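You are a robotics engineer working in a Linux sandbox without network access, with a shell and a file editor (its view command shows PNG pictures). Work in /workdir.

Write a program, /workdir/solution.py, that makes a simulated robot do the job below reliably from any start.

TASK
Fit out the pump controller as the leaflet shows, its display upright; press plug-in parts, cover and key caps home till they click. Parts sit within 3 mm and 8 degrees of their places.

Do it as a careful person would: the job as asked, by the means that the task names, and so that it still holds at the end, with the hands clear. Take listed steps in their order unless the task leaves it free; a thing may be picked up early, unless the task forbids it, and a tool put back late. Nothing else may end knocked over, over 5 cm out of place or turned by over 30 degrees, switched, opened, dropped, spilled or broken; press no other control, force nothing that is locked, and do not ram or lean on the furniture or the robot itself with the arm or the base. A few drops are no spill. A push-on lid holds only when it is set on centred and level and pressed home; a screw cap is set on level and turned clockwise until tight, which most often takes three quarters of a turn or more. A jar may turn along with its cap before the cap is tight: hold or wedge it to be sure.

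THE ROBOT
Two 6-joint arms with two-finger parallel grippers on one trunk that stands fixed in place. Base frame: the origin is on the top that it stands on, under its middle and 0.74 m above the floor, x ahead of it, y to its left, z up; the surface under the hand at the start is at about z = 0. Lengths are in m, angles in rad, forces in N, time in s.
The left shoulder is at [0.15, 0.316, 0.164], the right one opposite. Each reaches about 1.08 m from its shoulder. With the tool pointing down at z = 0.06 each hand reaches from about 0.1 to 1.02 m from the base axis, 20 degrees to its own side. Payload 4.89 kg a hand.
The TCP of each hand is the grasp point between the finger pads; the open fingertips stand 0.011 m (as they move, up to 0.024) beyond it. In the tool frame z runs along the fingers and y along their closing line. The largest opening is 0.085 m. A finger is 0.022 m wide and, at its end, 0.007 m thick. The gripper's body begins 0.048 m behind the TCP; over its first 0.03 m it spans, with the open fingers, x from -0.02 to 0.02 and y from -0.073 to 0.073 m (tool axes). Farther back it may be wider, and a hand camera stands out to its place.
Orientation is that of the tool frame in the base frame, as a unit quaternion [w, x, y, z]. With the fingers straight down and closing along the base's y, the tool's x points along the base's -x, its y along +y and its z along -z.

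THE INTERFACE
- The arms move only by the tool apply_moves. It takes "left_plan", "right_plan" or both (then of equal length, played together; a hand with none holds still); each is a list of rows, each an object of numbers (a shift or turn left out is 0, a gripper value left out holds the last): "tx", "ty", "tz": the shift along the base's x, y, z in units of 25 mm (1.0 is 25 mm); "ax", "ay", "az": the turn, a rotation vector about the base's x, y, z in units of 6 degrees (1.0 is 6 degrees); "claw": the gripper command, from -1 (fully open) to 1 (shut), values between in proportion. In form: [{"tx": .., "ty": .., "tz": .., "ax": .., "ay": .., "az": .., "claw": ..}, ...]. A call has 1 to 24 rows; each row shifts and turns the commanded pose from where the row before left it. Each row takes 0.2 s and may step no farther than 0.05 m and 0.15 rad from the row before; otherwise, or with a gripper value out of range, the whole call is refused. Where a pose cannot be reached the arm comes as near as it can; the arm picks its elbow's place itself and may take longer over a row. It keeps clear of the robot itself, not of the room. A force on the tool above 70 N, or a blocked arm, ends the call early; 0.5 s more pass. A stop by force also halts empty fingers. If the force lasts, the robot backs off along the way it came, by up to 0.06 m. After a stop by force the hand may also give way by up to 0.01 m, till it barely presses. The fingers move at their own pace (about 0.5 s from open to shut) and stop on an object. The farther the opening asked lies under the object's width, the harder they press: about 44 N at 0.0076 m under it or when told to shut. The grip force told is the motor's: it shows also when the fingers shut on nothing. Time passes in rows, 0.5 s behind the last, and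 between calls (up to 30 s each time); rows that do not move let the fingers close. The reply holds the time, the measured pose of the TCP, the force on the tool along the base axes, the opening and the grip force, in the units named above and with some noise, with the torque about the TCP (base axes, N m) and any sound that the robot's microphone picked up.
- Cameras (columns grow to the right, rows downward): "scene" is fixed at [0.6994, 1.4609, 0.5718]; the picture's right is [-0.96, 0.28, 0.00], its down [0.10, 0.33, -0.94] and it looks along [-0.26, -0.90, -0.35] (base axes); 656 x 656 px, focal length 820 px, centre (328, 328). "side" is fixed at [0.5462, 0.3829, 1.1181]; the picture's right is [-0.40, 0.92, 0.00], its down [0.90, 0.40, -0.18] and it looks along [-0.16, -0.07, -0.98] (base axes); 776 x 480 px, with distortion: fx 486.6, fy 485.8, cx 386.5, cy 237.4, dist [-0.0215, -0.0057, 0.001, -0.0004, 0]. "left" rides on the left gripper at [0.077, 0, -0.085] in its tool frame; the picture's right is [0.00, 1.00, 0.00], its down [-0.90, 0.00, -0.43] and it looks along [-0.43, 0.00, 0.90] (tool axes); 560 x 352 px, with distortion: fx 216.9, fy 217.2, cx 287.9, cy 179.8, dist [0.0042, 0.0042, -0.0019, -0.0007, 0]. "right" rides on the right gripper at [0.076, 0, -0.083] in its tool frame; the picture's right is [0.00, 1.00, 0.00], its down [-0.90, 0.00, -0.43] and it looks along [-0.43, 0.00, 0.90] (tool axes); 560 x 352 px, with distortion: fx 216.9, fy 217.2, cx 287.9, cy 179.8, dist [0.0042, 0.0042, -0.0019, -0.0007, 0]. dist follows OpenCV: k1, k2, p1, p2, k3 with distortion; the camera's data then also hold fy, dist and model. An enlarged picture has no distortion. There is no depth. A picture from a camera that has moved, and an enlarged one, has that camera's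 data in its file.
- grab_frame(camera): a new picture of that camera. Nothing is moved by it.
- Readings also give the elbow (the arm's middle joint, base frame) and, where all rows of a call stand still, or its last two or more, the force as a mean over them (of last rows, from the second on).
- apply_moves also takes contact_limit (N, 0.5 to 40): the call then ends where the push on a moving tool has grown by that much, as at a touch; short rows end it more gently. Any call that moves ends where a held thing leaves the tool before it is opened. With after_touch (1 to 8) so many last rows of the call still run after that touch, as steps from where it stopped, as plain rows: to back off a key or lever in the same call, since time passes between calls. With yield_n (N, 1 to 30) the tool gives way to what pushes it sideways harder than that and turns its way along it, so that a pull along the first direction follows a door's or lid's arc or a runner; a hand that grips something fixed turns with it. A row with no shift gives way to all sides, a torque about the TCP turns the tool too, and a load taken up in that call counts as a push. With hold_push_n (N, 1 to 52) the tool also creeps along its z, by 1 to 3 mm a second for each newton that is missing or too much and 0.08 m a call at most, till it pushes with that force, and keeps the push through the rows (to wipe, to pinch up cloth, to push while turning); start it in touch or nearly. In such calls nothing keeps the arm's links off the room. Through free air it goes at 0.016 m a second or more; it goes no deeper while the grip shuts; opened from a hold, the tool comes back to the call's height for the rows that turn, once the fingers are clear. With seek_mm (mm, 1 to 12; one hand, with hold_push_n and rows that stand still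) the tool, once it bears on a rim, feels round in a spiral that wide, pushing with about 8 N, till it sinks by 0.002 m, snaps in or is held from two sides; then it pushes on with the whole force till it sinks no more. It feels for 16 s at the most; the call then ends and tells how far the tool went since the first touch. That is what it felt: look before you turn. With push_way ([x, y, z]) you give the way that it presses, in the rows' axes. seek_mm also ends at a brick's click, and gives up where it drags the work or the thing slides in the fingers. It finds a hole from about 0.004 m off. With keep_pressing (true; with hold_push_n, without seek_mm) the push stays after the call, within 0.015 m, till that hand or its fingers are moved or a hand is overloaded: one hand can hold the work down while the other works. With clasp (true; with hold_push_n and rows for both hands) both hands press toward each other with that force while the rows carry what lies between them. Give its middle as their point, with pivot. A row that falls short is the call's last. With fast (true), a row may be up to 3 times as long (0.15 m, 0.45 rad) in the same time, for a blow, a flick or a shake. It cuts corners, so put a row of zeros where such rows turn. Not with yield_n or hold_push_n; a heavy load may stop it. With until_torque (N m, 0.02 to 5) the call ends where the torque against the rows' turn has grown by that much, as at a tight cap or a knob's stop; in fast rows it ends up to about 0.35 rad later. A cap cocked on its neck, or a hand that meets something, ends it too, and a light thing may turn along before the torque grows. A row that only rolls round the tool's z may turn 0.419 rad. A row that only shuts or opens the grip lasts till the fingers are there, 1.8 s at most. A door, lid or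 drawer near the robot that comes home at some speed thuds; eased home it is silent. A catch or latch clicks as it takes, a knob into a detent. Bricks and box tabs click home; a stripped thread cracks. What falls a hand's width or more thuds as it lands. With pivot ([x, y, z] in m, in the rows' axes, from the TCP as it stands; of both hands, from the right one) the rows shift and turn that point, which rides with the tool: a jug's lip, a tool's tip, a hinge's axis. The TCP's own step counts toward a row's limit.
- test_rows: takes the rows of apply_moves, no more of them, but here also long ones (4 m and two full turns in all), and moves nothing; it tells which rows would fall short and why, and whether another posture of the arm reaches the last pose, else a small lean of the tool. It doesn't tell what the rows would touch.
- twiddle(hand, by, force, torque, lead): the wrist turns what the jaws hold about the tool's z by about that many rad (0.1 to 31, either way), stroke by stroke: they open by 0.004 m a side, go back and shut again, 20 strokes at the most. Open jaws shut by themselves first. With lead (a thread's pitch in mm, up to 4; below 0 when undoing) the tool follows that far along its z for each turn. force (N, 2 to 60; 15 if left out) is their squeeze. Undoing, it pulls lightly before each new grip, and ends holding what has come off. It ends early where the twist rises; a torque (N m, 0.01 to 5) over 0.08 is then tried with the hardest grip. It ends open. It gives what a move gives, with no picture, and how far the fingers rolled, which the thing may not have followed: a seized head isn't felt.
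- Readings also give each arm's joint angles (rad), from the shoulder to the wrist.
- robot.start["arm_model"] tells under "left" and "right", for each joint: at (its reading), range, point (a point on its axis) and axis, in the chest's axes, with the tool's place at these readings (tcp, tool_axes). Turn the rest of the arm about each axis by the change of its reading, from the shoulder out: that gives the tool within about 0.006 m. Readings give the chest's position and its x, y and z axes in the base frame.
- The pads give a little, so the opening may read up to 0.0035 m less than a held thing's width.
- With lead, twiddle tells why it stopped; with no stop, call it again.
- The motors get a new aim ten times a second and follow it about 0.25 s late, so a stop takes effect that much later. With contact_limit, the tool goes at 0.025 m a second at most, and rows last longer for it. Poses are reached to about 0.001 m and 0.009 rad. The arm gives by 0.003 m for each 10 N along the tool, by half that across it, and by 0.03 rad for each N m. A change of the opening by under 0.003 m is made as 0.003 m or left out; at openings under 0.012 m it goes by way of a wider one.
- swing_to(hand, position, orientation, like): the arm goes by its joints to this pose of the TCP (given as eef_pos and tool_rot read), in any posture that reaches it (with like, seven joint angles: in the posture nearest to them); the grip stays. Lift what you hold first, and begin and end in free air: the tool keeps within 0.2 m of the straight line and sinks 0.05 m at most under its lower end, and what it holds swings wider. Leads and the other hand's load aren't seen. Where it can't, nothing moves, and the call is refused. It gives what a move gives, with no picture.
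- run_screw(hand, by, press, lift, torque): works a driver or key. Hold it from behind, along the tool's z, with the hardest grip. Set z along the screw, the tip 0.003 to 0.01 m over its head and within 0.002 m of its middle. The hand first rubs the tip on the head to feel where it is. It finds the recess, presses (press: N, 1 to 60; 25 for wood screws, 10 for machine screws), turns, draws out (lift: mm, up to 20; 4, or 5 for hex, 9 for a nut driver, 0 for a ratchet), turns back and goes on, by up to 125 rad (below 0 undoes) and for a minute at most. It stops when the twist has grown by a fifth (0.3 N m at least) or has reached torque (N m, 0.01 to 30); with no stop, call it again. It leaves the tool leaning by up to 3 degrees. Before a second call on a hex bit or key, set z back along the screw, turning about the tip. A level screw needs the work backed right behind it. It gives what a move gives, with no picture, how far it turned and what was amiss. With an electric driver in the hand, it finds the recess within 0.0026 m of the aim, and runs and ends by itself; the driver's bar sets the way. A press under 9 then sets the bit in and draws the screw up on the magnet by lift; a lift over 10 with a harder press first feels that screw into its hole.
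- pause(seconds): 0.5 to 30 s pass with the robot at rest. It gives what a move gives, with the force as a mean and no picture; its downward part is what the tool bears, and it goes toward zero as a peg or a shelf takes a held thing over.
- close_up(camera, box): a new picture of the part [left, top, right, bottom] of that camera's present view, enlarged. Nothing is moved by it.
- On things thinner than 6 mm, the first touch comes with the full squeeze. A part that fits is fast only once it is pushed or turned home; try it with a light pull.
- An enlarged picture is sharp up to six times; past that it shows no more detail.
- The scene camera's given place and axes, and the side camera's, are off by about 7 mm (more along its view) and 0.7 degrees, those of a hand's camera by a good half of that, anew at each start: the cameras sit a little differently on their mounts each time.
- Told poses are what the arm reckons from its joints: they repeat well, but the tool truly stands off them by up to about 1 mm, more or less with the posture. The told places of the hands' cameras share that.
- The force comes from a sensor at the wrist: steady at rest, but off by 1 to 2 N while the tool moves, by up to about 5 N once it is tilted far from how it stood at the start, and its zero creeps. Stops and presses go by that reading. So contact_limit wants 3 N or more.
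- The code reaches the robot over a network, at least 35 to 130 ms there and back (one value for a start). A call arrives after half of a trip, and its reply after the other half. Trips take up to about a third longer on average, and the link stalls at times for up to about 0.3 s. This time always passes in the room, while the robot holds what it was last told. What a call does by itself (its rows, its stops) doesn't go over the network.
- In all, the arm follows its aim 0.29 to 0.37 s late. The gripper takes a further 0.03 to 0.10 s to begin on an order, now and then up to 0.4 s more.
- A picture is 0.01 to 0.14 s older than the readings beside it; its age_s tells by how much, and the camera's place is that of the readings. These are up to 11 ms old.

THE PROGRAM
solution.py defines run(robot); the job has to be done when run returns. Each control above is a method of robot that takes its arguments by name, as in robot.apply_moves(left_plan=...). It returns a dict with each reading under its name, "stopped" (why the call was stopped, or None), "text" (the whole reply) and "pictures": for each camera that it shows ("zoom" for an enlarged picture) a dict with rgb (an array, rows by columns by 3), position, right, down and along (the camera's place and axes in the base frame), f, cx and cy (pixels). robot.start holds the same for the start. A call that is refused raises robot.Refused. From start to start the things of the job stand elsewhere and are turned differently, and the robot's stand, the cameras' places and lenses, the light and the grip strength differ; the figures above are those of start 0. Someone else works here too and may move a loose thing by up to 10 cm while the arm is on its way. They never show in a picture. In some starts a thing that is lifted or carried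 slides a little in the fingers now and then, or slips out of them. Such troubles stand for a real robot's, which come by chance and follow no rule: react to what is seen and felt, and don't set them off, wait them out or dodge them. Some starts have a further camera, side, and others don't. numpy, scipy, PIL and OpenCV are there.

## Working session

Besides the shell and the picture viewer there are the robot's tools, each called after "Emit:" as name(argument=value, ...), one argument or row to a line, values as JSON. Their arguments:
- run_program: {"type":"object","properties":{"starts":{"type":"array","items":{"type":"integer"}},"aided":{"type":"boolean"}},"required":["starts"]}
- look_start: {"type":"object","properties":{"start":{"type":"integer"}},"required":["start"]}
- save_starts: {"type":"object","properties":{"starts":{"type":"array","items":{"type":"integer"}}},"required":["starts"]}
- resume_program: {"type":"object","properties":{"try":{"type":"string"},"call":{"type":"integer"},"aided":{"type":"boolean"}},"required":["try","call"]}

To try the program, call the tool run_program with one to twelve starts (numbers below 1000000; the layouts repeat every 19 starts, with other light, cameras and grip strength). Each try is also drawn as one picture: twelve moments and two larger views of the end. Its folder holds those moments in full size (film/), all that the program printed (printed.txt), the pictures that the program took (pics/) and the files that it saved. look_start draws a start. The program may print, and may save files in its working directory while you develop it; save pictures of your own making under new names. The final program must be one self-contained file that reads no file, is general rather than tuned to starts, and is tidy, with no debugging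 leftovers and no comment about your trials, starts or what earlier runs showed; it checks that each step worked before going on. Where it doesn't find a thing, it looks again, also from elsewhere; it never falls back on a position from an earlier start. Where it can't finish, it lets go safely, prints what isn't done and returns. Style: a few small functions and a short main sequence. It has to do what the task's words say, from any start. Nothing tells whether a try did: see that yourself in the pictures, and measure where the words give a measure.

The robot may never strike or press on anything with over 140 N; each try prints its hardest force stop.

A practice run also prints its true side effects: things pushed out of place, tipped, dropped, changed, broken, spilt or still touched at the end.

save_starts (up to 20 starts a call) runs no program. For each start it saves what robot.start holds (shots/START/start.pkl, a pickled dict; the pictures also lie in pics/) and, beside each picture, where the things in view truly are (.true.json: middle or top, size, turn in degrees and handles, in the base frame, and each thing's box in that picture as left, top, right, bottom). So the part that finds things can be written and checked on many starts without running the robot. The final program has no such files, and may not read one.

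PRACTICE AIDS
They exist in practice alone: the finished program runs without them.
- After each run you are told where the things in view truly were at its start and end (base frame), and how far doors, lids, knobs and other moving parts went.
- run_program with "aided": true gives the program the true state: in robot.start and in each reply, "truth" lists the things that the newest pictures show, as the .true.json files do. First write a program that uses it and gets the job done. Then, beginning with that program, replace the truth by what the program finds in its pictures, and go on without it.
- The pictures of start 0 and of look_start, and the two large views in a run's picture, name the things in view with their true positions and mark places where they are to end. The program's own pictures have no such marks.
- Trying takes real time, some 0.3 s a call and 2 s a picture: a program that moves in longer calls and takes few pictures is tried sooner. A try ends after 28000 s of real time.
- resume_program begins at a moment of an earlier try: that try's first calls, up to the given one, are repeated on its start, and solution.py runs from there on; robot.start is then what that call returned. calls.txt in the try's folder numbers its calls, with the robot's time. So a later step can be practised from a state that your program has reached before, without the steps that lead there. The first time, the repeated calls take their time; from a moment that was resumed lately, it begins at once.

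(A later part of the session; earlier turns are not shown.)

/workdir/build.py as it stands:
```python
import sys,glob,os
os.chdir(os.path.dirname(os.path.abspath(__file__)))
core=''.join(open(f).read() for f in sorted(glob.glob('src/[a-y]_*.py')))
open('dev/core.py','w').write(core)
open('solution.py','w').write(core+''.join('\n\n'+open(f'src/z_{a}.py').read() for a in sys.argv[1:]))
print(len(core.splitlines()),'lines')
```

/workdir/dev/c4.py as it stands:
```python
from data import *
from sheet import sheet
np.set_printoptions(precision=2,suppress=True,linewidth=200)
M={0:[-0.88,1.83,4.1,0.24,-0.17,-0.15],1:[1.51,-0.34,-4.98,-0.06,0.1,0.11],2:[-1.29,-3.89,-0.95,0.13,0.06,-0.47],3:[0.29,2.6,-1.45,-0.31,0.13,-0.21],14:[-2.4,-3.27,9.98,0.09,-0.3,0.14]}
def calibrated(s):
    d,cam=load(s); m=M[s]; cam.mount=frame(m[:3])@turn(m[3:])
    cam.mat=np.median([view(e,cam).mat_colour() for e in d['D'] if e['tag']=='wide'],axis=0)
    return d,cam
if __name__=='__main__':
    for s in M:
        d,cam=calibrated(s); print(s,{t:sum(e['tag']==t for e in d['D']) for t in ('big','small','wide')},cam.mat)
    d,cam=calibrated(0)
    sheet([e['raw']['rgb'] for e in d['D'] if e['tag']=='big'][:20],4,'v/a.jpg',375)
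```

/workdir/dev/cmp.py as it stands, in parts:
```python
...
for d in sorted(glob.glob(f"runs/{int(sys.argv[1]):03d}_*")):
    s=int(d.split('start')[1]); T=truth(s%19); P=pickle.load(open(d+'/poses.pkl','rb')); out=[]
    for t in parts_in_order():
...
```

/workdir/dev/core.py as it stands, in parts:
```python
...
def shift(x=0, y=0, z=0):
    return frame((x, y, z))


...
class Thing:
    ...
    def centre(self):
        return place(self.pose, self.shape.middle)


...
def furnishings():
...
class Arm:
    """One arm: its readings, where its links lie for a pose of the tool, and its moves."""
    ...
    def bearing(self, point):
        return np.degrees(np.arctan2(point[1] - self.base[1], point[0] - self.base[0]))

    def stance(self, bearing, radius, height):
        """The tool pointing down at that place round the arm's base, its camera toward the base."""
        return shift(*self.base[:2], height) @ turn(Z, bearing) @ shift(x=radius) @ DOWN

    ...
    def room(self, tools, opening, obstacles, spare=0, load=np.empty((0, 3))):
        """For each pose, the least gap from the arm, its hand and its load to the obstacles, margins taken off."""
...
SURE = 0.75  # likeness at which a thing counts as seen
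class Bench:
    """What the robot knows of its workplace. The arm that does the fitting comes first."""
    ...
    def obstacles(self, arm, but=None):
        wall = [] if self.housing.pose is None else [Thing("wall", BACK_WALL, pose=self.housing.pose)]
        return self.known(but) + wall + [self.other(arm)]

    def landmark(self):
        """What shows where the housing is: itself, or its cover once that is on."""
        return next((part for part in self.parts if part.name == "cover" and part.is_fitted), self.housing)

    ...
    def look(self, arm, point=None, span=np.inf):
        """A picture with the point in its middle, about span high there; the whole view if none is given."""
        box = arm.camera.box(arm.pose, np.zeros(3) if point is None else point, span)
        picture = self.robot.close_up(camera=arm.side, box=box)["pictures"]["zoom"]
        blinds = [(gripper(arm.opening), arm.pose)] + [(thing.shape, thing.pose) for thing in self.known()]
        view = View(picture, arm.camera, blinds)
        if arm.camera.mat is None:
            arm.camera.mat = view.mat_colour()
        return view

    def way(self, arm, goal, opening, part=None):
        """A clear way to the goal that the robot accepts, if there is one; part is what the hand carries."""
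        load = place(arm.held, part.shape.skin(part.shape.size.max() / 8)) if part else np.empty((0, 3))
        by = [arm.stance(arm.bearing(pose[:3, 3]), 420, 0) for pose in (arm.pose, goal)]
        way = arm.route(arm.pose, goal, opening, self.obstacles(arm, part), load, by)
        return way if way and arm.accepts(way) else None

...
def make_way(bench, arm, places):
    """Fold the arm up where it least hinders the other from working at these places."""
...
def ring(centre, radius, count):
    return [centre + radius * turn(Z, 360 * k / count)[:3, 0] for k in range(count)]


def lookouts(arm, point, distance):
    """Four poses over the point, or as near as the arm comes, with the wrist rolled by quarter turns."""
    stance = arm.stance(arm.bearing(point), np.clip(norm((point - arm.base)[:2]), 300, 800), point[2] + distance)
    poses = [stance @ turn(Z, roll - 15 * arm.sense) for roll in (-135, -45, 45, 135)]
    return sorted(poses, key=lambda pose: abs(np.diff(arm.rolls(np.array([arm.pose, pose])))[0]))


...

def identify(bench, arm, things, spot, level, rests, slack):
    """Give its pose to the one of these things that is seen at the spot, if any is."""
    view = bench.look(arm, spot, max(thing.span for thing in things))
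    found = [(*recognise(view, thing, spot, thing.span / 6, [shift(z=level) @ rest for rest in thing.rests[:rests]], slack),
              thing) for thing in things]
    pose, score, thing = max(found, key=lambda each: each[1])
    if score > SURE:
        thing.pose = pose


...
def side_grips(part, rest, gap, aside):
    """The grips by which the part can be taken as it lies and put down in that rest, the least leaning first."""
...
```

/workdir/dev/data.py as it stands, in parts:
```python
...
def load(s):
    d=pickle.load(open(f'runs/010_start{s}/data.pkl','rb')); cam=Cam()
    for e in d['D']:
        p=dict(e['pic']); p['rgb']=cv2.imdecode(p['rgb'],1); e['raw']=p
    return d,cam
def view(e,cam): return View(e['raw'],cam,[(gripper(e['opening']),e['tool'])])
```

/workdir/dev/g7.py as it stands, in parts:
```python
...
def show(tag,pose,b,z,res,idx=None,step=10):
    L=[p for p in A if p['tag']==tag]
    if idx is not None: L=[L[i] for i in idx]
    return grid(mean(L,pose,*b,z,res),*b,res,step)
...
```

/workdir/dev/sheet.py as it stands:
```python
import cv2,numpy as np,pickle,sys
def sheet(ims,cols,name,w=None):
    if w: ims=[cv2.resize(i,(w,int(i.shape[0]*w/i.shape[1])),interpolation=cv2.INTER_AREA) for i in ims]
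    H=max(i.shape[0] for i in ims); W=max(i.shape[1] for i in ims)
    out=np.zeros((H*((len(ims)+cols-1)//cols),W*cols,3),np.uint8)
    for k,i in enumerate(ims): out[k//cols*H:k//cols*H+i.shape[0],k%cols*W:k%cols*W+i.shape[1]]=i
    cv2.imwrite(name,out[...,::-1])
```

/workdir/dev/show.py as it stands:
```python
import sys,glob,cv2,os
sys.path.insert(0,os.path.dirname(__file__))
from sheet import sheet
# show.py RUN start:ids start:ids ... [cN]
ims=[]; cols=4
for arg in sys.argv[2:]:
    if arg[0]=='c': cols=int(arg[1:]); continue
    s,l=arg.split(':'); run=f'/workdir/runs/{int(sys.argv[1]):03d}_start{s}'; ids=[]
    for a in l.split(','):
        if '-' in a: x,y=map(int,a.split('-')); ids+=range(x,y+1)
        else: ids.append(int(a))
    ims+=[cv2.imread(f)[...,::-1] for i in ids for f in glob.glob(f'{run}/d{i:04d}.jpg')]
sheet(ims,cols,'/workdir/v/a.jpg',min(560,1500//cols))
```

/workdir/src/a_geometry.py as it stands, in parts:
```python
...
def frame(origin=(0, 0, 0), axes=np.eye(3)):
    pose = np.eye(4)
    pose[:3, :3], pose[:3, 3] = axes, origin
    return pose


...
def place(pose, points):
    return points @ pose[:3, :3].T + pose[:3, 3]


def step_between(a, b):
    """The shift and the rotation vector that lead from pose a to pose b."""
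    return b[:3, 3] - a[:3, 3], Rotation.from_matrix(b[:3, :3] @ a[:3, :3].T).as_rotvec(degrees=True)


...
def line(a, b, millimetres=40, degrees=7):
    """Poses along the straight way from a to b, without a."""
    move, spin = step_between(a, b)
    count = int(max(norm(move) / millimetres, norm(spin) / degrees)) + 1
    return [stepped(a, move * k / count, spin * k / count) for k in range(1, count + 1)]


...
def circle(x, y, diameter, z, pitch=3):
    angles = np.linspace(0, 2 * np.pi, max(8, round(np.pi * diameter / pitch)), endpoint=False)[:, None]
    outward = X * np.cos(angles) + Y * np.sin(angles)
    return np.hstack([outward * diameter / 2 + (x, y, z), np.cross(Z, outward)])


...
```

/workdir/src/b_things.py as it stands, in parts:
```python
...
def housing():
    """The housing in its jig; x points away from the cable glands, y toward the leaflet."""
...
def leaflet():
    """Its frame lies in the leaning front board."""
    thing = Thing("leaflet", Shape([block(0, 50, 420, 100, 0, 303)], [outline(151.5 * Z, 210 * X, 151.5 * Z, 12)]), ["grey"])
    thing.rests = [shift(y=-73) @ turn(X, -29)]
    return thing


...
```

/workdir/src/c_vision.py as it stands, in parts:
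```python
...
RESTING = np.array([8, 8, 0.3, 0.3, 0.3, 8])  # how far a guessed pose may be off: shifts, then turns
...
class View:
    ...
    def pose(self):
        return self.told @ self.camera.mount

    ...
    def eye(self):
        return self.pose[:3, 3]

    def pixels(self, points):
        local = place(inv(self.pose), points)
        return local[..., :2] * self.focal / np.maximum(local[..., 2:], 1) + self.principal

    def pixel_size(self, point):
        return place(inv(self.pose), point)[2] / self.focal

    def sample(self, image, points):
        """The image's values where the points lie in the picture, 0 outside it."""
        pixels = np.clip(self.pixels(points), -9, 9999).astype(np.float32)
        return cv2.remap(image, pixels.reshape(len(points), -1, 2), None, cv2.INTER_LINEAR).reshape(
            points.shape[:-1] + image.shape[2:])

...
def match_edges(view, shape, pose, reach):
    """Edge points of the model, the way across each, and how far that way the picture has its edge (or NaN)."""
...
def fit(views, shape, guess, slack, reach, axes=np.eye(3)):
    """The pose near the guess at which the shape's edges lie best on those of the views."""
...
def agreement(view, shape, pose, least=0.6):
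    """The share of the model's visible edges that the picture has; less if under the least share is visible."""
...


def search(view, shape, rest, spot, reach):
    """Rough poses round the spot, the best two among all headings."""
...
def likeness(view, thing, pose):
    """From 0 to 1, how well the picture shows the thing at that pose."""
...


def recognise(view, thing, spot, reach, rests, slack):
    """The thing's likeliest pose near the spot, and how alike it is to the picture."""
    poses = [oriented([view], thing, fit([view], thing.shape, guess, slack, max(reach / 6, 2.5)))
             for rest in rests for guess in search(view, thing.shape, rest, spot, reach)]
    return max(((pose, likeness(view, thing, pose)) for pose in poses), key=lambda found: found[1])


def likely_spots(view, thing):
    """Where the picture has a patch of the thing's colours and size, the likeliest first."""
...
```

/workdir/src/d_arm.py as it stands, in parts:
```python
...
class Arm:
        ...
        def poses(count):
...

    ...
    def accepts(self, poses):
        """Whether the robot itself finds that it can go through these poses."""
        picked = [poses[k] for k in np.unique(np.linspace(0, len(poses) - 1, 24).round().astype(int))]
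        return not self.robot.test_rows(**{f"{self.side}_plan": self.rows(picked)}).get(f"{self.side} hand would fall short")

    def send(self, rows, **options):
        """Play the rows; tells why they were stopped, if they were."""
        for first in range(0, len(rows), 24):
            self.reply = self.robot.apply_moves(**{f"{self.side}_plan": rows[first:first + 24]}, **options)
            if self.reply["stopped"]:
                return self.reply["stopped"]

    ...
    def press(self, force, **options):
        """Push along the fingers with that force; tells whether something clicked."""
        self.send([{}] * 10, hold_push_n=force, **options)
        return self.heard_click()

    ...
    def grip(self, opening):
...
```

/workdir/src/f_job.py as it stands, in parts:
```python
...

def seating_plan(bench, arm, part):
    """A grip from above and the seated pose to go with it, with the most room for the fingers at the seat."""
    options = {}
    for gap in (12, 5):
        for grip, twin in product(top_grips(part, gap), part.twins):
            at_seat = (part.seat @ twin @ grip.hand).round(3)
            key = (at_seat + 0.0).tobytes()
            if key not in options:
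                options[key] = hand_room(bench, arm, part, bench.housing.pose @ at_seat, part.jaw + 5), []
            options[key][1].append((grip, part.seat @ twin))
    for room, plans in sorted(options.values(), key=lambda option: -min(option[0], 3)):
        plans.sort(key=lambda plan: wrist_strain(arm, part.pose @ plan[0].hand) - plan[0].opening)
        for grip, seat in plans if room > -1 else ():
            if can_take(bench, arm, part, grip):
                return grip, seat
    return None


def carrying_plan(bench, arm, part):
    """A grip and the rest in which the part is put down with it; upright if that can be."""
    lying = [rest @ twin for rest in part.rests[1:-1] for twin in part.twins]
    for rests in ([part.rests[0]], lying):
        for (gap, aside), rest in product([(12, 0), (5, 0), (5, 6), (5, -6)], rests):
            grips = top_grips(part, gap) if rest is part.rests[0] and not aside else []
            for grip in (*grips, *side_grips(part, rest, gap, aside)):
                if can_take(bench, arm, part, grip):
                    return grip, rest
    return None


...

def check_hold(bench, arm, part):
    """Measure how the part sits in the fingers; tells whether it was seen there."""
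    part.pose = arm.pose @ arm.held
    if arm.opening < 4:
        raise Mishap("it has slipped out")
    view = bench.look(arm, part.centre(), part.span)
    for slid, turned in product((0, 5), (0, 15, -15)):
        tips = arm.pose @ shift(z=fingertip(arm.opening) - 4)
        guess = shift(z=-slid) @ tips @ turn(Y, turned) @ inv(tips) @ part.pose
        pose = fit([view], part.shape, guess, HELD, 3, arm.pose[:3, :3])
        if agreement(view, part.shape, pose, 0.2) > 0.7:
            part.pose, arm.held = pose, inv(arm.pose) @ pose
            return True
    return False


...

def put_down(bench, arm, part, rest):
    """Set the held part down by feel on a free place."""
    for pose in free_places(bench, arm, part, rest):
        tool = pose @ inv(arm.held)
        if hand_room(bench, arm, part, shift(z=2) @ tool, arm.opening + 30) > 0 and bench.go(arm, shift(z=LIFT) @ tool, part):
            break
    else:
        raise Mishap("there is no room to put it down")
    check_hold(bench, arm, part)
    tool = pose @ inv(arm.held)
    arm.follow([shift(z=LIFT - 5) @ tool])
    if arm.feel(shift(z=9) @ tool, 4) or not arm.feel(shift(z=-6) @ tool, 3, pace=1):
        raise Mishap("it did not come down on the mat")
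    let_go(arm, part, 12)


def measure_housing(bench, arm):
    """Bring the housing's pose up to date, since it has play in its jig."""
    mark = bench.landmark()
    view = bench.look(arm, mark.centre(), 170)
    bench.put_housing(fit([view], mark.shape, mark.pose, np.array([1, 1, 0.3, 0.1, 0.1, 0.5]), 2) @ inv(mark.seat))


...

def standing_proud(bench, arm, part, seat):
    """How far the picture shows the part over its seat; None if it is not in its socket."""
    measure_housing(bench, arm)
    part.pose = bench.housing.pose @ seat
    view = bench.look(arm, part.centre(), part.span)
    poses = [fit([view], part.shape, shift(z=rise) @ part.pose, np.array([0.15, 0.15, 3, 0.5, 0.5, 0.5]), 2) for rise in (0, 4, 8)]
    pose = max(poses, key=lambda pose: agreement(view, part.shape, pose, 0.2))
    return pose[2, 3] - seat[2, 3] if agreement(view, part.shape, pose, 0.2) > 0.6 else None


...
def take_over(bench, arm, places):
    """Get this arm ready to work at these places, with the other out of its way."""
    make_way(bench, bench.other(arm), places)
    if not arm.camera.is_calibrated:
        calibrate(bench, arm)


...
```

```bash
cd /workdir
cat > src/z_dev.py <<'E'
# ---- development hooks (not part of the final program)
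import pickle as _pk, time as _time, traceback as _tb
_N=[0]; _T=[0]; _B=[None]; _CALLS=[0]
def log(*a):
    with open('log.txt','a') as f: print(f'[{_T[0]:.0f}|{_CALLS[0]}]',*a,file=f)
def _p(pose):
    if pose is None: return None
    up=pose[2,:3]; k=np.abs(up).argmax(); h=pose[:3,0] if k==2 else pose[:3,2]
    return f"({pose[0,3]:.1f},{pose[1,3]:.1f},{pose[2,3]:.1f}) {'+-'[int(up[k]<0)]}{'xyz'[k]} off={np.degrees(np.arccos(min(1,abs(up[k])))):.1f} yaw={np.degrees(np.arctan2(h[1],h[0])):.1f}"
def _d(a,b):
    m,s=step_between(a,b); return f"{m.round(1).tolist()} {s.round(1).tolist()}"
def draw(view,shape,pose,text):
    im=np.clip(view.rgb,0,255).astype(np.uint8).copy()
    if pose is not None:
        tol=0.4+0.8*view.pixel_size(place(pose,shape.middle)); pts,_,off=match_edges(view,shape,pose,2*tol)
        for (u,v),o in zip(view.pixels(pts),off): cv2.circle(im,(int(round(u)),int(round(v))),1,(255,0,255) if abs(o)<tol else (255,255,0),-1)
    _N[0]+=1; cv2.putText(im,f'{_N[0]} {text}',(4,20),0,0.6,(255,0,0),2); cv2.imwrite(f'd{_N[0]:04d}.jpg',im[...,::-1]); return f'#{_N[0]}'
_V=[]
def _wrap(name,after,owner=None):
    f=getattr(owner,name) if owner else globals()[name]
    def g(*a,**k):
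        pre=dict(t=_time.process_time(),held=[x.held for x in a if isinstance(x,Arm)],pose=[x.pose for x in a if isinstance(x,Part)],housing=_B[0] and _B[0].housing.pose,nv=len(_V))
        try: r=f(*a,**k)
        except Mishap as e:
            if not getattr(e,'told',0): e.told=1; log('MISHAP in',name,e)
            if name=='take': after(pre,None,*a,**k)
            raise
        after(pre,r,*a,**k); return r
    setattr(owner,name,g) if owner else globals().__setitem__(name,g)
def _look(pre,v,bench,arm,point=None,span=None):
    _B[0]=bench; _V.append(v)
    if len(_V)>8: _V[-9]=None
    if point is None: log('wide',draw(v,None,None,'wide'),arm.side,_p(arm.pose))
_wrap('look',_look,Bench)
_REC=[]
_wrap('recognise',lambda pre,r,view,thing,*a:_REC.append((r[1],thing,r[0])))
def _identify(pre,r,bench,arm,things,*a):
    R=sorted(_REC[-len(things):],key=lambda x:-x[0]); s,t,p=R[0]
    log('identify',draw(_V[-1],t.shape,p,f'{t.name} {s:.2f}'),'OK' if s>SURE else 'no',[(x[1].name,round(float(x[0]),2)) for x in R],_p(p),f"{_time.process_time()-pre['t']:.1f}s")
_wrap('identify',_identify)
def _locate(pre,r,bench,arm,part):
    V=[v for v in _V[pre['nv']:] if v]
    log('locate',part.name,arm.side,r,[draw(v,part.shape,part.pose,'locate '+part.name) for v in V],[round(float(likeness(v,part,part.pose)),2) for v in V],_p(part.pose),'moved',_d(pre['pose'][0],part.pose))
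_wrap('locate',_locate)
_wrap('calibrate',lambda pre,r,bench,arm:log('mount',arm.side,_d(np.eye(4),arm.camera.mount),'housing',_p(bench.housing.pose),[round(float(x[0]),2) for x in _REC[-8:]]))
def _take(pre,r,bench,arm,part,grip):
    if len(_V)>pre['nv']: log('take',part.name,arm.side,draw(_V[-1],part.shape,part.pose,'take '+part.name),f'a={agreement(_V[-1],part.shape,part.pose,0.3):.2f}','seen',_d(pre['pose'][0],part.pose),f'width {arm.opening:.1f}/{grip.width:.0f}/{grip.opening:.0f}','tool',_p(arm.pose),'held',None if arm.held is None else _d(inv(grip.hand),arm.held))
_wrap('take',_take)
def _hold(pre,r,bench,arm,part):
    c=frame(part.shape.middle)
    log('hold',r,draw(_V[-1],part.shape,part.pose,'hold '+part.name),f'a={agreement(_V[-1],part.shape,part.pose,0.2):.2f}','slid',_d(pre['held'][0]@c,arm.held@c),f'w={arm.opening:.1f}')
_wrap('check_hold',_hold)
_wrap('put_down',lambda pre,r,bench,arm,part,rest:log('put',part.name,_p(part.pose)))
_wrap('measure_housing',lambda pre,r,bench,arm:log('housing',draw(_V[-1],bench.landmark().shape,bench.landmark().pose,'housing'),_d(pre['housing'],bench.housing.pose)))
_wrap('standing_proud',lambda pre,r,bench,arm,part,seat:log('proud',draw(_V[-1],part.shape,part.pose,'seated '+part.name),r,f'a={agreement(_V[-1],part.shape,part.pose,0.2):.2f}'))
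for _n in ('seating_plan','carrying_plan'): _wrap(_n,lambda pre,r,bench,arm,part,_n=_n:log(_n,part.name,arm.side,r is not None,f"{_time.process_time()-pre['t']:.1f}s") if r is None or _time.process_time()-pre['t']>2 else None)
def _send(pre,r,arm,rows,**o):
    R=arm.reply; _T[0]=R['t']
    if r or R.get('heard') or 'hold_push_n' in o:
        rel=''
        if arm.held is not None and _B[0]: rel='part in housing '+_p(inv(_B[0].housing.pose)@arm.pose@arm.held)
        log('  send',o,'stopped:',r and r[:90],'heard:',R.get('heard'),'F',R[arm.side+'_ft_force'],rel,{k:v for k,v in R.items() if 'went' in k or 'seek' in k})
_wrap('send',_send,Arm)
_wrap('accepts',lambda pre,r,arm,poses:r or log('REFUSED',arm.side,_p(poses[-1])),Arm)
class _Counting:
    def __init__(s,r): s._r=r
    def __getattr__(s,n):
        f=getattr(s._r,n)
        if n not in ('apply_moves','close_up','test_rows','pause'): return f
        def g(**k): _CALLS[0]+=1; return f(**k)
        return g
_wrap('persist',lambda pre,r,bench,part:(log('DONE',part.name,f'cpu {_time.process_time():.0f}'),_pk.dump(dict(poses={t.name:t.pose for t in bench.things},fitted=[p.name for p in bench.parts if p.is_fitted],cams=[(a.side,a.camera.mount,a.camera.mat,a.camera.is_calibrated) for a in bench.arms]),open(f'state{_CALLS[0]}.pkl','wb'))))
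_wrap('survey',lambda pre,r,bench:(log('SURVEY missing',[t.name for t in bench.things if t.pose is None]),_pk.dump({t.name:t.pose for t in bench.things},open('poses.pkl','wb'))))
_run=run
def run(robot):
    try: _run(_Counting(robot))
    except Exception: log(_tb.format_exc()); raise
    finally: print('end',_T[0],_CALLS[0],round(_time.process_time()))
E
python3 build.py dev
```

```text
1257 lines
```

Emit:
run_program(
  starts=[0],
)

```text
start 0: the program ran to its end; ended at 520 s after 319 calls; force stops 0; side effects: none; picture: runs/011_start0/film.png
truly, at the start (base frame, m): white capacitor middle [0.253, 0.381, 0.028], turned -47.0 degrees; green terminal plug middle [0.769, 0.397, 0.007], turned 135.0 degrees; orange terminal plug middle [0.466, 0.133, 0.007], turned 178.0 degrees; grey terminal plug middle [0.435, 0.084, 0.007], turned -76.0 degrees; black relay middle [0.521, 0.174, 0.007], turned -114.0 degrees; purple flow module middle [0.264, 0.261, 0.006], turned -29.0 degrees; blue relay middle [0.342, 0.036, 0.007], turned 111.0 degrees; red fuse middle [0.299, 0.34, 0.006], turned 97.0 degrees; yellow fuse middle [0.524, 0.54, 0.006], turned -71.0 degrees; display module middle [0.179, 0.245, 0.017], turned 109.0 degrees; controller cover middle [0.413, -0.12, 0.027], turned -37.0 degrees; red key cap middle [0.061, 0.172, 0.006], turned 121.0 degrees; yellow key cap middle [0.118, -0.066, 0.006], turned -21.0 degrees; white key cap middle [0.321, 0.259, 0.006], turned 138.0 degrees; black key cap middle [0.346, 0.095, 0.006], turned 175.0 degrees; controller housing middle [0.412, 0.235, 0.03], turned -135.0 degrees
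truly, at the end (base frame, m): white capacitor middle [0.253, 0.381, 0.028], turned -47.0 degrees; green terminal plug middle [0.769, 0.397, 0.007], turned 135.0 degrees; orange terminal plug middle [0.466, 0.133, 0.007], turned 178.0 degrees; grey terminal plug middle [0.435, 0.084, 0.007], turned -76.0 degrees; black relay middle [0.521, 0.174, 0.007], turned -114.0 degrees; purple flow module middle [0.264, 0.261, 0.006], turned -29.0 degrees; blue relay middle [0.342, 0.036, 0.007], turned 111.0 degrees; red fuse middle [0.299, 0.34, 0.006], turned 97.0 degrees; yellow fuse middle [0.524, 0.54, 0.006], turned -71.0 degrees; display module middle [0.179, 0.245, 0.017], turned 109.0 degrees; controller cover middle [0.413, -0.12, 0.027], turned -37.0 degrees; red key cap middle [0.061, 0.172, 0.006], turned 121.0 degrees; yellow key cap middle [0.118, -0.066, 0.006], turned -21.0 degrees; white key cap middle [0.321, 0.259, 0.006], turned 138.0 degrees; black key cap middle [0.346, 0.095, 0.006], turned 175.0 degrees
grey plug: the housing is not seen well enough
grey plug: the housing is not seen well enough
grey plug: the housing is not seen well enough
grey plug: the housing is not seen well enough
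grey plug: the housing is not seen well enough
grey plug: the housing is not seen well enough
grey plug: the housing is not seen well enough
grey plug: the housing is not seen well enough
Stopped: the grey plug could not be fitted. Not done: grey plug, orange plug, green plug, blue relay, flow module, black relay, yellow fuse, red fuse, capacitor, display, cover, black key cap, white key cap, yellow key cap, red key cap.
end 519.5 319 73
```

```bash
cd /workdir; cut -c1-220 runs/011_start0/log.txt | head -70
```

```text
[10|9] wide #1 left (390.7,560.5,400.0) -z off=0.2 yaw=-157.2
[10|10] identify #2 no [('housing', 0.3)] (545.8,411.2,2.1) +z off=0.0 yaw=-45.1 0.4s
[10|11] identify #3 no [('housing', 0.19)] (334.3,977.2,3.8) +z off=0.0 yaw=136.1 0.4s
[10|12] identify #4 OK [('housing', 0.94)] (403.5,233.8,2.5) +z off=0.1 yaw=-135.1 0.4s
[58|41] wide #5 left (406.5,231.0,91.0) -z off=0.2 yaw=31.3
[58|41] mount left [-0.9, 1.5, 4.3] [0.1, -0.2, -0.2] housing (406.8,230.6,0.0) +z off=0.0 yaw=-134.9 [0.98, 0.98, 1.0, 1.0, 0.99, 0.97, 1.0, 0.99]
[61|44] wide #6 left (403.5,233.7,299.5) -z off=0.2 yaw=31.3
[61|45] identify #7 no [('leaflet', 0.06)] (474.1,-187.3,0.0) +z off=29.0 yaw=-42.0 0.2s
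[61|46] identify #8 no [('leaflet', 0.14)] (134.9,451.2,0.0) +z off=29.0 yaw=88.8 0.2s
[61|47] identify #9 no [('black holder', 0.31)] (23.0,592.0,-0.0) +z off=0.0 yaw=136.6 0.2s
[61|48] identify #10 no [('black holder', 0.33)] (517.8,340.9,-0.0) +z off=0.0 yaw=46.6 0.2s
[61|49] identify #11 OK [('grey holder', 1.0)] (212.5,93.0,0.0) +z off=0.0 yaw=-134.9 0.2s
[67|52] wide #12 left (403.1,233.8,300.3) -z off=0.3 yaw=121.4
[67|53] identify #13 no [('leaflet', 0.31)] (237.0,138.9,-0.0) +z off=29.0 yaw=-50.3 0.2s
[67|54] identify #14 OK [('black holder', 1.0)] (566.2,389.8,0.0) +z off=0.1 yaw=-134.9 0.2s
[72|57] wide #15 left (402.9,233.9,300.6) -z off=0.1 yaw=-148.4
[72|58] identify #16 OK [('leaflet', 0.89)] (675.2,106.8,0.0) +z off=29.0 yaw=36.5 0.2s
[74|61] wide #17 left (404.4,233.5,299.7) -z off=0.1 yaw=-148.4
[74|62] identify #18 no [('cover', 0.27)] (550.6,355.7,0.0) +z off=0.1 yaw=45.2 0.3s
[74|63] identify #19 no [('cover', 0.4)] (413.2,-117.6,0.0) +z off=0.0 yaw=-37.1 0.3s
[74|64] identify #20 no [('cover', 0.19)] (241.7,384.1,0.0) +z off=0.0 yaw=-13.4 0.3s
[74|65] identify #21 no [('capacitor', 0.45), ('display', 0.44), ('black relay', 0.41), ('black key cap', 0.37)] (82.6,424.6,14.0) +x off=0.0 yaw=39.0 1.2s
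[74|66] identify #22 no [('capacitor', 0.54), ('black relay', 0.5), ('black key cap', 0.48), ('display', 0.46)] (259.5,368.9,14.0) +x off=0.0 yaw=115.3 1.4s
[74|67] identify #23 OK [('black key cap', 0.86), ('black relay', 0.58), ('capacitor', 0.44), ('display', 0.43)] (360.0,94.1,6.0) +x off=0.0 yaw=175.1 1.4s
[74|68] identify #24 no [('capacitor', 0.49), ('display', 0.47), ('black relay', 0.46)] (769.1,-48.7,14.0) +x off=0.0 yaw=-135.9 1.0s
[74|69] identify #25 OK [('capacitor', 0.94), ('grey plug', 0.55), ('black relay', 0.47), ('white key cap', 0.4), ('display', 0.38)] (253.0,381.7,0.0) +z off=0.0 yaw=72.4 1.8s
[74|70] identify #26 no [('black relay', 0.42), ('display', 0.41)] (130.6,432.6,-0.0) +z off=0.0 yaw=-165.3 0.6s
[74|71] identify #27 no [('black relay', 0.49), ('display', 0.48)] (745.4,-87.8,7.0) -x off=0.0 yaw=51.3 0.6s
[74|72] identify #28 no [('display', 0.47), ('black relay', 0.11)] (745.5,-58.7,15.0) +x off=0.0 yaw=-33.4 0.8s
[74|73] identify #29 OK [('blue relay', 0.98)] (337.4,48.9,6.5) +x off=0.0 yaw=-69.5 0.3s
[74|74] identify #30 OK [('red fuse', 1.0), ('red key cap', 0.62)] (287.4,338.8,6.0) +x off=0.0 yaw=7.6 0.7s
[74|75] identify #31 no [('white key cap', 0.55), ('grey plug', 0.46)] (255.1,266.9,6.0) +x off=0.0 yaw=-28.5 0.7s
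[74|76] identify #32 no [('white key cap', 0.69), ('grey plug', 0.58)] (383.2,116.7,26.0) -z off=0.0 yaw=-66.2 0.5s
[74|77] identify #33 no [('white key cap', 0.58), ('grey plug', 0.4)] (292.7,207.3,26.0) -z off=0.0 yaw=-17.1 0.5s
[74|78] identify #34 no [('white key cap', 0.63), ('grey plug', 0.46)] (423.6,340.9,26.0) -z off=0.0 yaw=-12.0 0.5s
[74|79] identify #35 no [('yellow fuse', 0.17), ('yellow key cap', 0.14)] (711.8,-152.8,6.0) +x off=0.0 yaw=136.2 0.7s
[74|80] identify #36 OK [('flow module', 0.88)] (276.1,255.3,6.0) +x off=0.0 yaw=150.6 0.3s
[74|81] identify #37 no [('white key cap', 0.73), ('grey plug', 0.55)] (383.3,116.5,26.0) -z off=0.0 yaw=-102.2 0.5s
[74|82] identify #38 no [('white key cap', 0.59), ('grey plug', 0.39)] (509.1,236.9,6.0) +x off=0.0 yaw=45.0 0.5s
[74|83] identify #39 no [('white key cap', 0.69), ('grey plug', 0.49)] (423.7,340.9,26.0) -z off=0.0 yaw=-125.9 0.5s
[74|84] identify #40 no [('white key cap', 0.63), ('grey plug', 0.41)] (292.4,207.3,26.0) -z off=0.0 yaw=-167.6 0.5s
[74|85] identify #41 no [('yellow key cap', 0.5), ('yellow fuse', 0.17)] (698.7,-135.5,26.0) -z off=0.0 yaw=-102.0 0.7s
[74|86] identify #42 no [('red key cap', 0.16)] (675.0,-161.9,-0.0) +z off=0.0 yaw=-66.0 0.4s
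[98|89] wide #43 left (403.3,233.7,299.9) -z off=0.1 yaw=-58.3
[98|90] identify #44 no [('cover', 0.31)] (578.5,375.7,-0.0) +z off=0.0 yaw=135.1 0.3s
[98|91] identify #45 no [('cover', 0.27)] (221.3,102.9,0.0) +z off=0.0 yaw=-134.6 0.3s
[98|92] identify #46 no [('display', 0.35), ('black relay', 0.25)] (136.1,386.7,15.0) +x off=0.0 yaw=149.1 0.6s
[98|93] identify #47 no [('display', 0.63), ('black relay', 0.44)] (179.7,245.6,-0.0) +z off=0.0 yaw=-161.1 0.9s
[98|94] identify #48 no [('black relay', 0.39), ('display', 0.28)] (74.0,169.9,0.0) +z off=0.0 yaw=-150.1 0.7s
[98|95] identify #49 no [('black relay', 0.47), ('display', 0.41)] (119.9,-63.7,0.0) +z off=0.0 yaw=-113.7 0.7s
[98|96] identify #50 no [('display', 0.46), ('black relay', 0.23)] (111.3,411.0,15.0) +x off=0.0 yaw=-121.3 0.7s
[98|97] identify #51 no [('display', 0.63), ('black relay', 0.37)] (179.8,245.7,-0.0) +z off=0.0 yaw=-161.2 0.9s
[98|98] identify #52 no [('black relay', 0.37), ('display', 0.34)] (74.1,169.7,0.0) +z off=0.0 yaw=-149.8 0.7s
[98|99] identify #53 no [('black relay', 0.49), ('display', 0.44)] (111.3,-71.2,7.0) +x off=0.0 yaw=40.7 0.7s
[98|100] identify #54 OK [('white key cap', 0.85), ('grey plug', 0.45)] (330.0,269.9,6.0) +x off=0.0 yaw=-131.7 0.5s
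[98|101] identify #55 no [('grey plug', 0.47)] (172.1,273.6,7.0) -x off=0.0 yaw=-155.0 0.3s
[98|102] identify #56 no [('grey plug', 0.44)] (299.9,203.3,-0.0) +z off=0.0 yaw=138.4 0.2s
[98|103] identify #57 no [('grey plug', 0.47)] (187.4,223.9,7.0) -x off=0.0 yaw=174.4 0.3s
[98|104] identify #58 OK [('yellow fuse', 0.94), ('yellow key cap', 0.5)] (536.4,546.7,6.0) +x off=0.0 yaw=-160.5 0.6s
[98|105] identify #59 OK [('red key cap', 0.96)] (68.0,161.9,6.0) +x off=0.0 yaw=120.5 0.3s
[116|109] wide #60 left (403.0,233.6,300.0) -z off=0.2 yaw=121.6
[116|110] identify #61 no [('cover', 0.26)] (224.2,106.6,-0.0) +z off=0.0 yaw=40.5 0.3s
[116|111] identify #62 no [('cover', 0.29)] (551.8,360.8,0.0) +z off=0.0 yaw=45.1 0.3s
[116|112] identify #63 no [('cover', 0.4)] (414.2,-118.3,0.0) +z off=0.0 yaw=-37.2 0.3s
[116|113] identify #64 OK [('black relay', 0.89), ('display', 0.43)] (514.9,159.5,7.0) +x off=0.0 yaw=65.6 0.7s
[116|114] identify #65 no [('display', 0.6)] (180.3,245.3,-0.0) +z off=0.0 yaw=-160.9 0.5s
[116|115] identify #66 no [('display', 0.39)] (76.9,179.8,15.0) +x off=0.0 yaw=-161.2 0.3s
[116|116] identify #67 OK [('green plug', 0.99)] (760.4,408.1,7.0) +x off=0.0 yaw=-45.8 0.3s
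[116|117] identify #68 OK [('orange plug', 0.98)] (452.6,133.6,7.0) +x off=0.0 yaw=-2.3 0.4s
[116|118] identify #69 OK [('grey plug', 1.0)] (439.6,70.3,7.0) +x off=0.0 yaw=104.5 0.3s
```

```bash
cd /workdir && grep -v 'identify.* no ' runs/011_start0/log.txt | cut -c1-220 | sed -n '27,70p'; python3 dev/show.py 11 0:19,47,63,65,32,37,20,21
```

```text
[126|122] wide #71 left (403.0,233.5,299.7) -z off=0.1 yaw=31.4
[136|132] wide #78 left (634.1,234.0,300.1) -z off=0.3 yaw=-138.3
[142|141] wide #85 left (517.7,433.5,299.9) -z off=0.4 yaw=-118.2
[145|146] wide #88 left (359.4,436.5,299.9) -z off=0.3 yaw=-117.0
[152|155] wide #95 left (216.0,163.9,300.5) -z off=0.3 yaw=-178.4
[152|157] identify #97 OK [('cover', 0.95)] (412.9,-118.5,-0.0) +z off=0.0 yaw=-37.1 0.4s
[152|160] identify #100 OK [('display', 1.0)] (179.7,245.2,-0.0) +z off=0.0 yaw=-160.6 0.6s
[152|160] SURVEY missing []
[162|166] locate grey plug left True ['#101', '#102'] [0.54, 0.29] (439.6,70.3,7.0) +x off=0.0 yaw=104.5 moved [0.0, 0.0, 0.0] [0.0, 0.0, 0.0]
[162|166] seating_plan grey plug left False 0.0s
[162|166] carrying_plan grey plug left False 1.4s
[187|176] MISHAP in calibrate the housing is not seen well enough
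[209|186] locate grey plug left True ['#103', '#104'] [0.66, 0.31] (439.6,70.3,7.0) +x off=0.0 yaw=104.5 moved [0.0, 0.0, 0.0] [0.0, 0.0, 0.0]
[209|186] seating_plan grey plug left False 0.0s
[209|186] carrying_plan grey plug left False 1.2s
[233|196] MISHAP in calibrate the housing is not seen well enough
[255|206] locate grey plug left True ['#105', '#106'] [0.69, 0.34] (439.6,70.3,7.0) +x off=0.0 yaw=104.5 moved [0.0, 0.0, 0.0] [0.0, 0.0, 0.0]
[255|206] seating_plan grey plug left False 0.0s
[255|206] carrying_plan grey plug left False 1.2s
[279|216] MISHAP in calibrate the housing is not seen well enough
[302|226] locate grey plug left True ['#107', '#108'] [0.55, 0.29] (439.6,70.3,7.0) +x off=0.0 yaw=104.5 moved [0.0, 0.0, 0.0] [0.0, 0.0, 0.0]
[302|226] seating_plan grey plug left False 0.0s
[302|226] carrying_plan grey plug left False 1.2s
[326|236] MISHAP in calibrate the housing is not seen well enough
[348|246] locate grey plug left True ['#109', '#110'] [0.55, 0.31] (439.6,70.3,7.0) +x off=0.0 yaw=104.5 moved [0.0, 0.0, 0.0] [0.0, 0.0, 0.0]
[348|246] seating_plan grey plug left False 0.0s
[348|246] carrying_plan grey plug left False 1.2s
[372|256] MISHAP in calibrate the housing is not seen well enough
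[394|266] locate grey plug left True ['#111', '#112'] [0.61, 0.33] (439.6,70.3,7.0) +x off=0.0 yaw=104.5 moved [0.0, 0.0, 0.0] [0.0, 0.0, 0.0]
[394|266] seating_plan grey plug left False 0.0s
[394|266] carrying_plan grey plug left False 1.2s
[418|276] MISHAP in calibrate the housing is not seen well enough
[441|286] locate grey plug left True ['#113', '#114'] [0.51, 0.32] (439.6,70.3,7.0) +x off=0.0 yaw=104.5 moved [0.0, 0.0, 0.0] [0.0, 0.0, 0.0]
[441|286] seating_plan grey plug left False 0.0s
[441|286] carrying_plan grey plug left False 1.2s
[465|296] MISHAP in calibrate the housing is not seen well enough
[487|306] locate grey plug left True ['#115', '#116'] [0.55, 0.29] (439.6,70.3,7.0) +x off=0.0 yaw=104.5 moved [0.0, 0.0, 0.0] [0.0, 0.0, 0.0]
[487|306] seating_plan grey plug left False 0.0s
[487|306] carrying_plan grey plug left False 1.6s
[512|316] MISHAP in calibrate the housing is not seen well enough
[520|319] MISHAP in persist the grey plug could not be fitted
```

View /workdir/v/a.jpg

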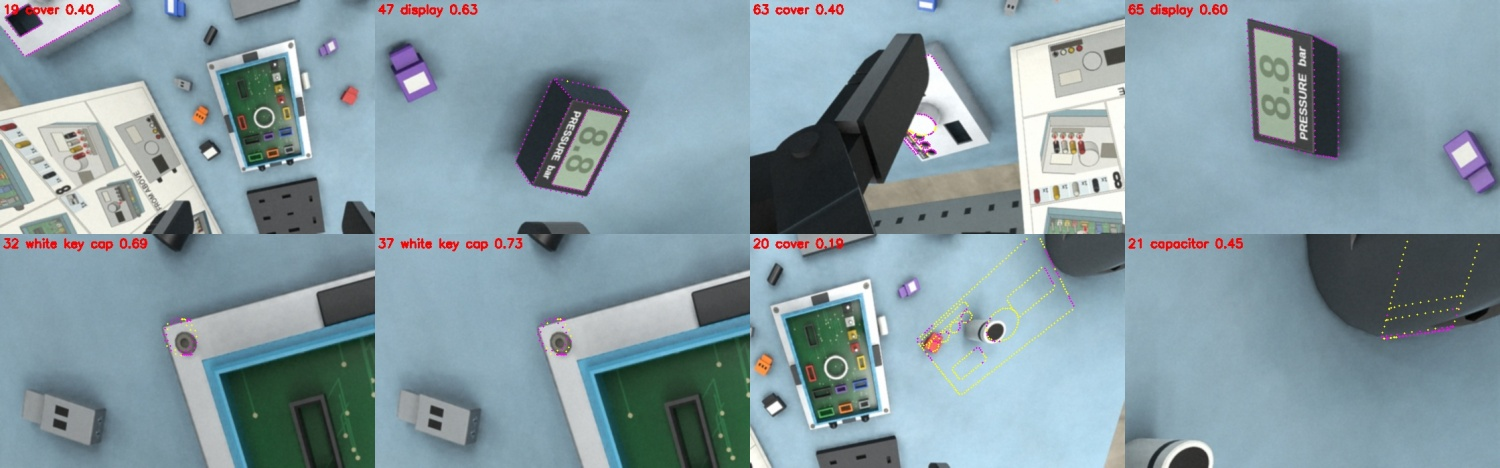

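```bash
cd /workdir && cat > dev/fake.py <<'E'
import sys,pickle,os,copy,time; sys.path.insert(0,'/workdir'); sys.path.insert(0,'/workdir/dev'); os.chdir('/workdir')
import core; from core import *
np.set_printoptions(precision=1,suppress=True,linewidth=200)
class Fake:
    def __init__(s,start): s.start=pickle.load(open(f'shots/{start}/start.pkl','rb'))
    def test_rows(s,**k): return {}
def setpose(arm,pose,opening=85):
    q=Rotation.from_matrix(pose[:3,:3]).as_quat()
    arm.reply={f'{arm.side}_eef_pos':pose[:3,3]/1000,f'{arm.side}_tool_rot':[q[3],*q[:3]],f'{arm.side}_width':opening/1000}
Arm.follow=lambda self,poses:setpose(self,poses[-1],self.opening)
Arm.grip=lambda self,o:setpose(self,self.pose,o)
def make(start,poses):
    b=Bench(Fake(start))
    for t in b.things: t.pose=poses.get(t.name)
    c=b.housing.centre(); b.arms.sort(key=lambda a:norm(a.base-c))
    for a in b.arms: setpose(a,a.stance(a.bearing(a.pose[:3,3]),360,400))
    make_way(b,b.arms[1],ring(c,350,12)); setpose(b.arms[0],lookouts(b.arms[0],c,100)[0]); return b
def why(b,arm,tool,opening,but=None):
    return {getattr(o,'name','arm'):round(float(g),1) for o in b.obstacles(arm,but) for g in [arm.room([tool],opening,[o])[0]] if g<arm.room([tool],opening,[])[0]-1e-6 and g<5}, arm.room([tool],opening,[])[0].round(1)
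E
cat > dev/p1.py <<'E'
from fake import *
b=make(0,pickle.load(open('runs/011_start0/poses.pkl','rb'))); arm=b.arms[0]; part=b.parts[0]
print(b.arms[1].pose[:3,3])
for h in (60,140,260):
    for p in lookouts(arm,part.centre(),h): print(h,why(b,arm,p@shift(x=25),85), b.way(arm,p@shift(x=25),85) is not None)
for g in side_grips(part,part.rests[0],12,0):
    t=part.pose@g.hand; print(t[:3,2],t[:3,0],why(b,arm,t,g.opening,part))
print(b.furnishings[0].pose, place(b.furnishings[0].pose,np.array([[-210,0,0],[210,0,0],[0,0,303],[0,100,0]])))
E
python3 dev/p1.py; python3 dev/show.py 11 0:101,102,16,15
```

```text
[ 293.2 -186.7  400. ]
60 ({'leaflet': -64.6}, np.float64(54.8)) False
60 ({'leaflet': -59.9}, np.float64(54.8)) False
60 ({'leaflet': -49.2}, np.float64(54.8)) False
60 ({'leaflet': -50.1}, np.float64(54.8)) False
140 ({'leaflet': -52.2}, np.float64(63.2)) False
140 ({'leaflet': -55.4}, np.float64(63.2)) False
140 ({'leaflet': -30.7}, np.float64(63.5)) False
140 ({'leaflet': -33.4}, np.float64(63.5)) False
260 ({'leaflet': -3.8}, np.float64(63.2)) False
260 ({'leaflet': -5.9}, np.float64(63.2)) False
260 ({'leaflet': 1.7}, np.float64(63.5)) True
260 ({}, np.float64(63.5)) True
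[ 0.1 -0.6 -0.8] [-0.2  0.8 -0.6] ({'housing': -1.8, 'leaflet': -44.6}, np.float64(1.4))
[ 0.2 -0.8 -0.6] [ 0.1 -0.6  0.8] ({'housing': -10.5, 'leaflet': -54.2}, np.float64(1.2))
[ 0.2 -0.7 -0.7] [-0.2  0.7 -0.7] ({'housing': -24.6, 'leaflet': -40.6}, np.float64(1.3))
[ 0.2 -0.7 -0.7] [ 0.2 -0.7  0.7] ({'housing': -1.6, 'leaflet': -46.1}, np.float64(1.3))
[ 0.2 -0.8 -0.6] [-0.1  0.6 -0.8] ({'housing': -36.9, 'leaflet': -26.7}, np.float64(-16.9))
[ 0.1 -0.6 -0.8] [ 0.2 -0.8  0.6] ({'leaflet': -41.6}, np.float64(1.4))
[[  0.8  -0.5  -0.3 675.2]
 [  0.6   0.7   0.4 106.8]
 [  0.   -0.5   0.9   0. ]
 [  0.    0.    0.    1. ]] [[506.3 -18.   -0.1]
 [844.  231.6   0.1]
 [587.8 224.9 265. ]
 [623.2 177.2 -48.5]]
```

View /workdir/v/a.jpg

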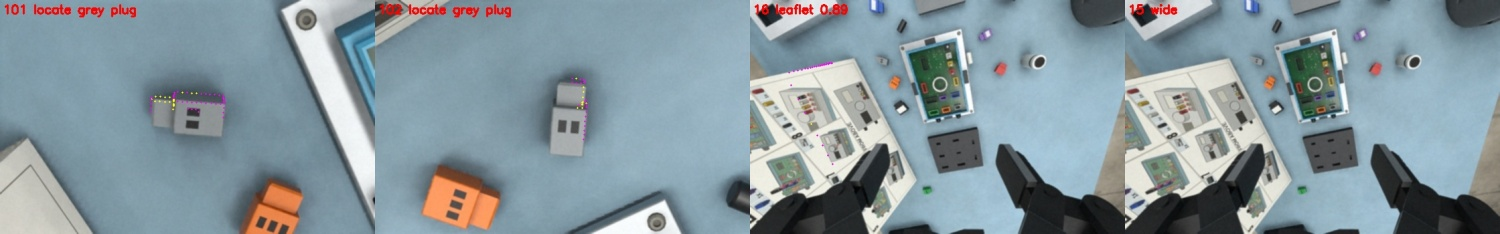

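```bash
cd /workdir && cat > dev/c16.py <<'E'
from c7 import *
from sheet import sheet
t=leaflet(); ims=[]
for s in (0,2,14):
    d,cam=calibrated(s); V=[view(e,cam) for e in d['D'] if e['tag']=='wide']; best=[]
    for v in V:
        for spot in likely_spots(v,t)[:3]:
            for g in search(v,t.shape,t.rests[0],spot,130):
                p=fit([v],t.shape,g,RESTING*[3,3,1,1,1,1],22); off=match_edges(v,t.shape,p,3)[2]; best.append(((np.abs(off)<2).sum(),p,v))
    n,p,v=max(best,key=lambda x:x[0]); p=fit(V,t.shape,p,RESTING*[1,1,1,5,5,1],4); print(s,n,(inv(d['housing'])@p).round(2))
    xs,zs=np.meshgrid(np.arange(-230,230,.62),np.arange(320,-15,-.62)); P=place(p,np.dstack([xs,0*xs,zs]))
    im=v.sample(v.rgb,P).clip(0,255).astype(np.uint8).copy()
    for x in range(-200,201,50): cv2.putText(im,str(x),(int((x+230)/.62),535),0,.4,(255,0,0)); cv2.line(im,(int((x+230)/.62),510),(int((x+230)/.62),525),(255,0,0))
    for z in range(0,301,50): cv2.putText(im,str(z),(0,int((320-z)/.62)),0,.4,(255,0,0)); cv2.line(im,(20,int((320-z)/.62)),(40,int((320-z)/.62)),(255,0,0))
    ims.append(im)
sheet(ims,2,'v/a.jpg')
E
python3 dev/c16.py
```

```text
0 57 [[  1.     0.     0.01 121.91]
 [ -0.01   0.88   0.48 -73.64]
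 [ -0.01  -0.48   0.88  -0.46]
 [  0.     0.     0.     1.  ]]
2 51 [[   1.     -0.05   -0.03 -160.6 ]
 [   0.06    0.87    0.49  198.48]
 [   0.     -0.49    0.87    1.04]
 [   0.      0.      0.      1.  ]]
14 62 [[   1.      0.03    0.03 -139.51]
 [  -0.04    0.86    0.5   146.2 ]
 [  -0.01   -0.5     0.86    2.5 ]
 [   0.      0.      0.      1.  ]]
```

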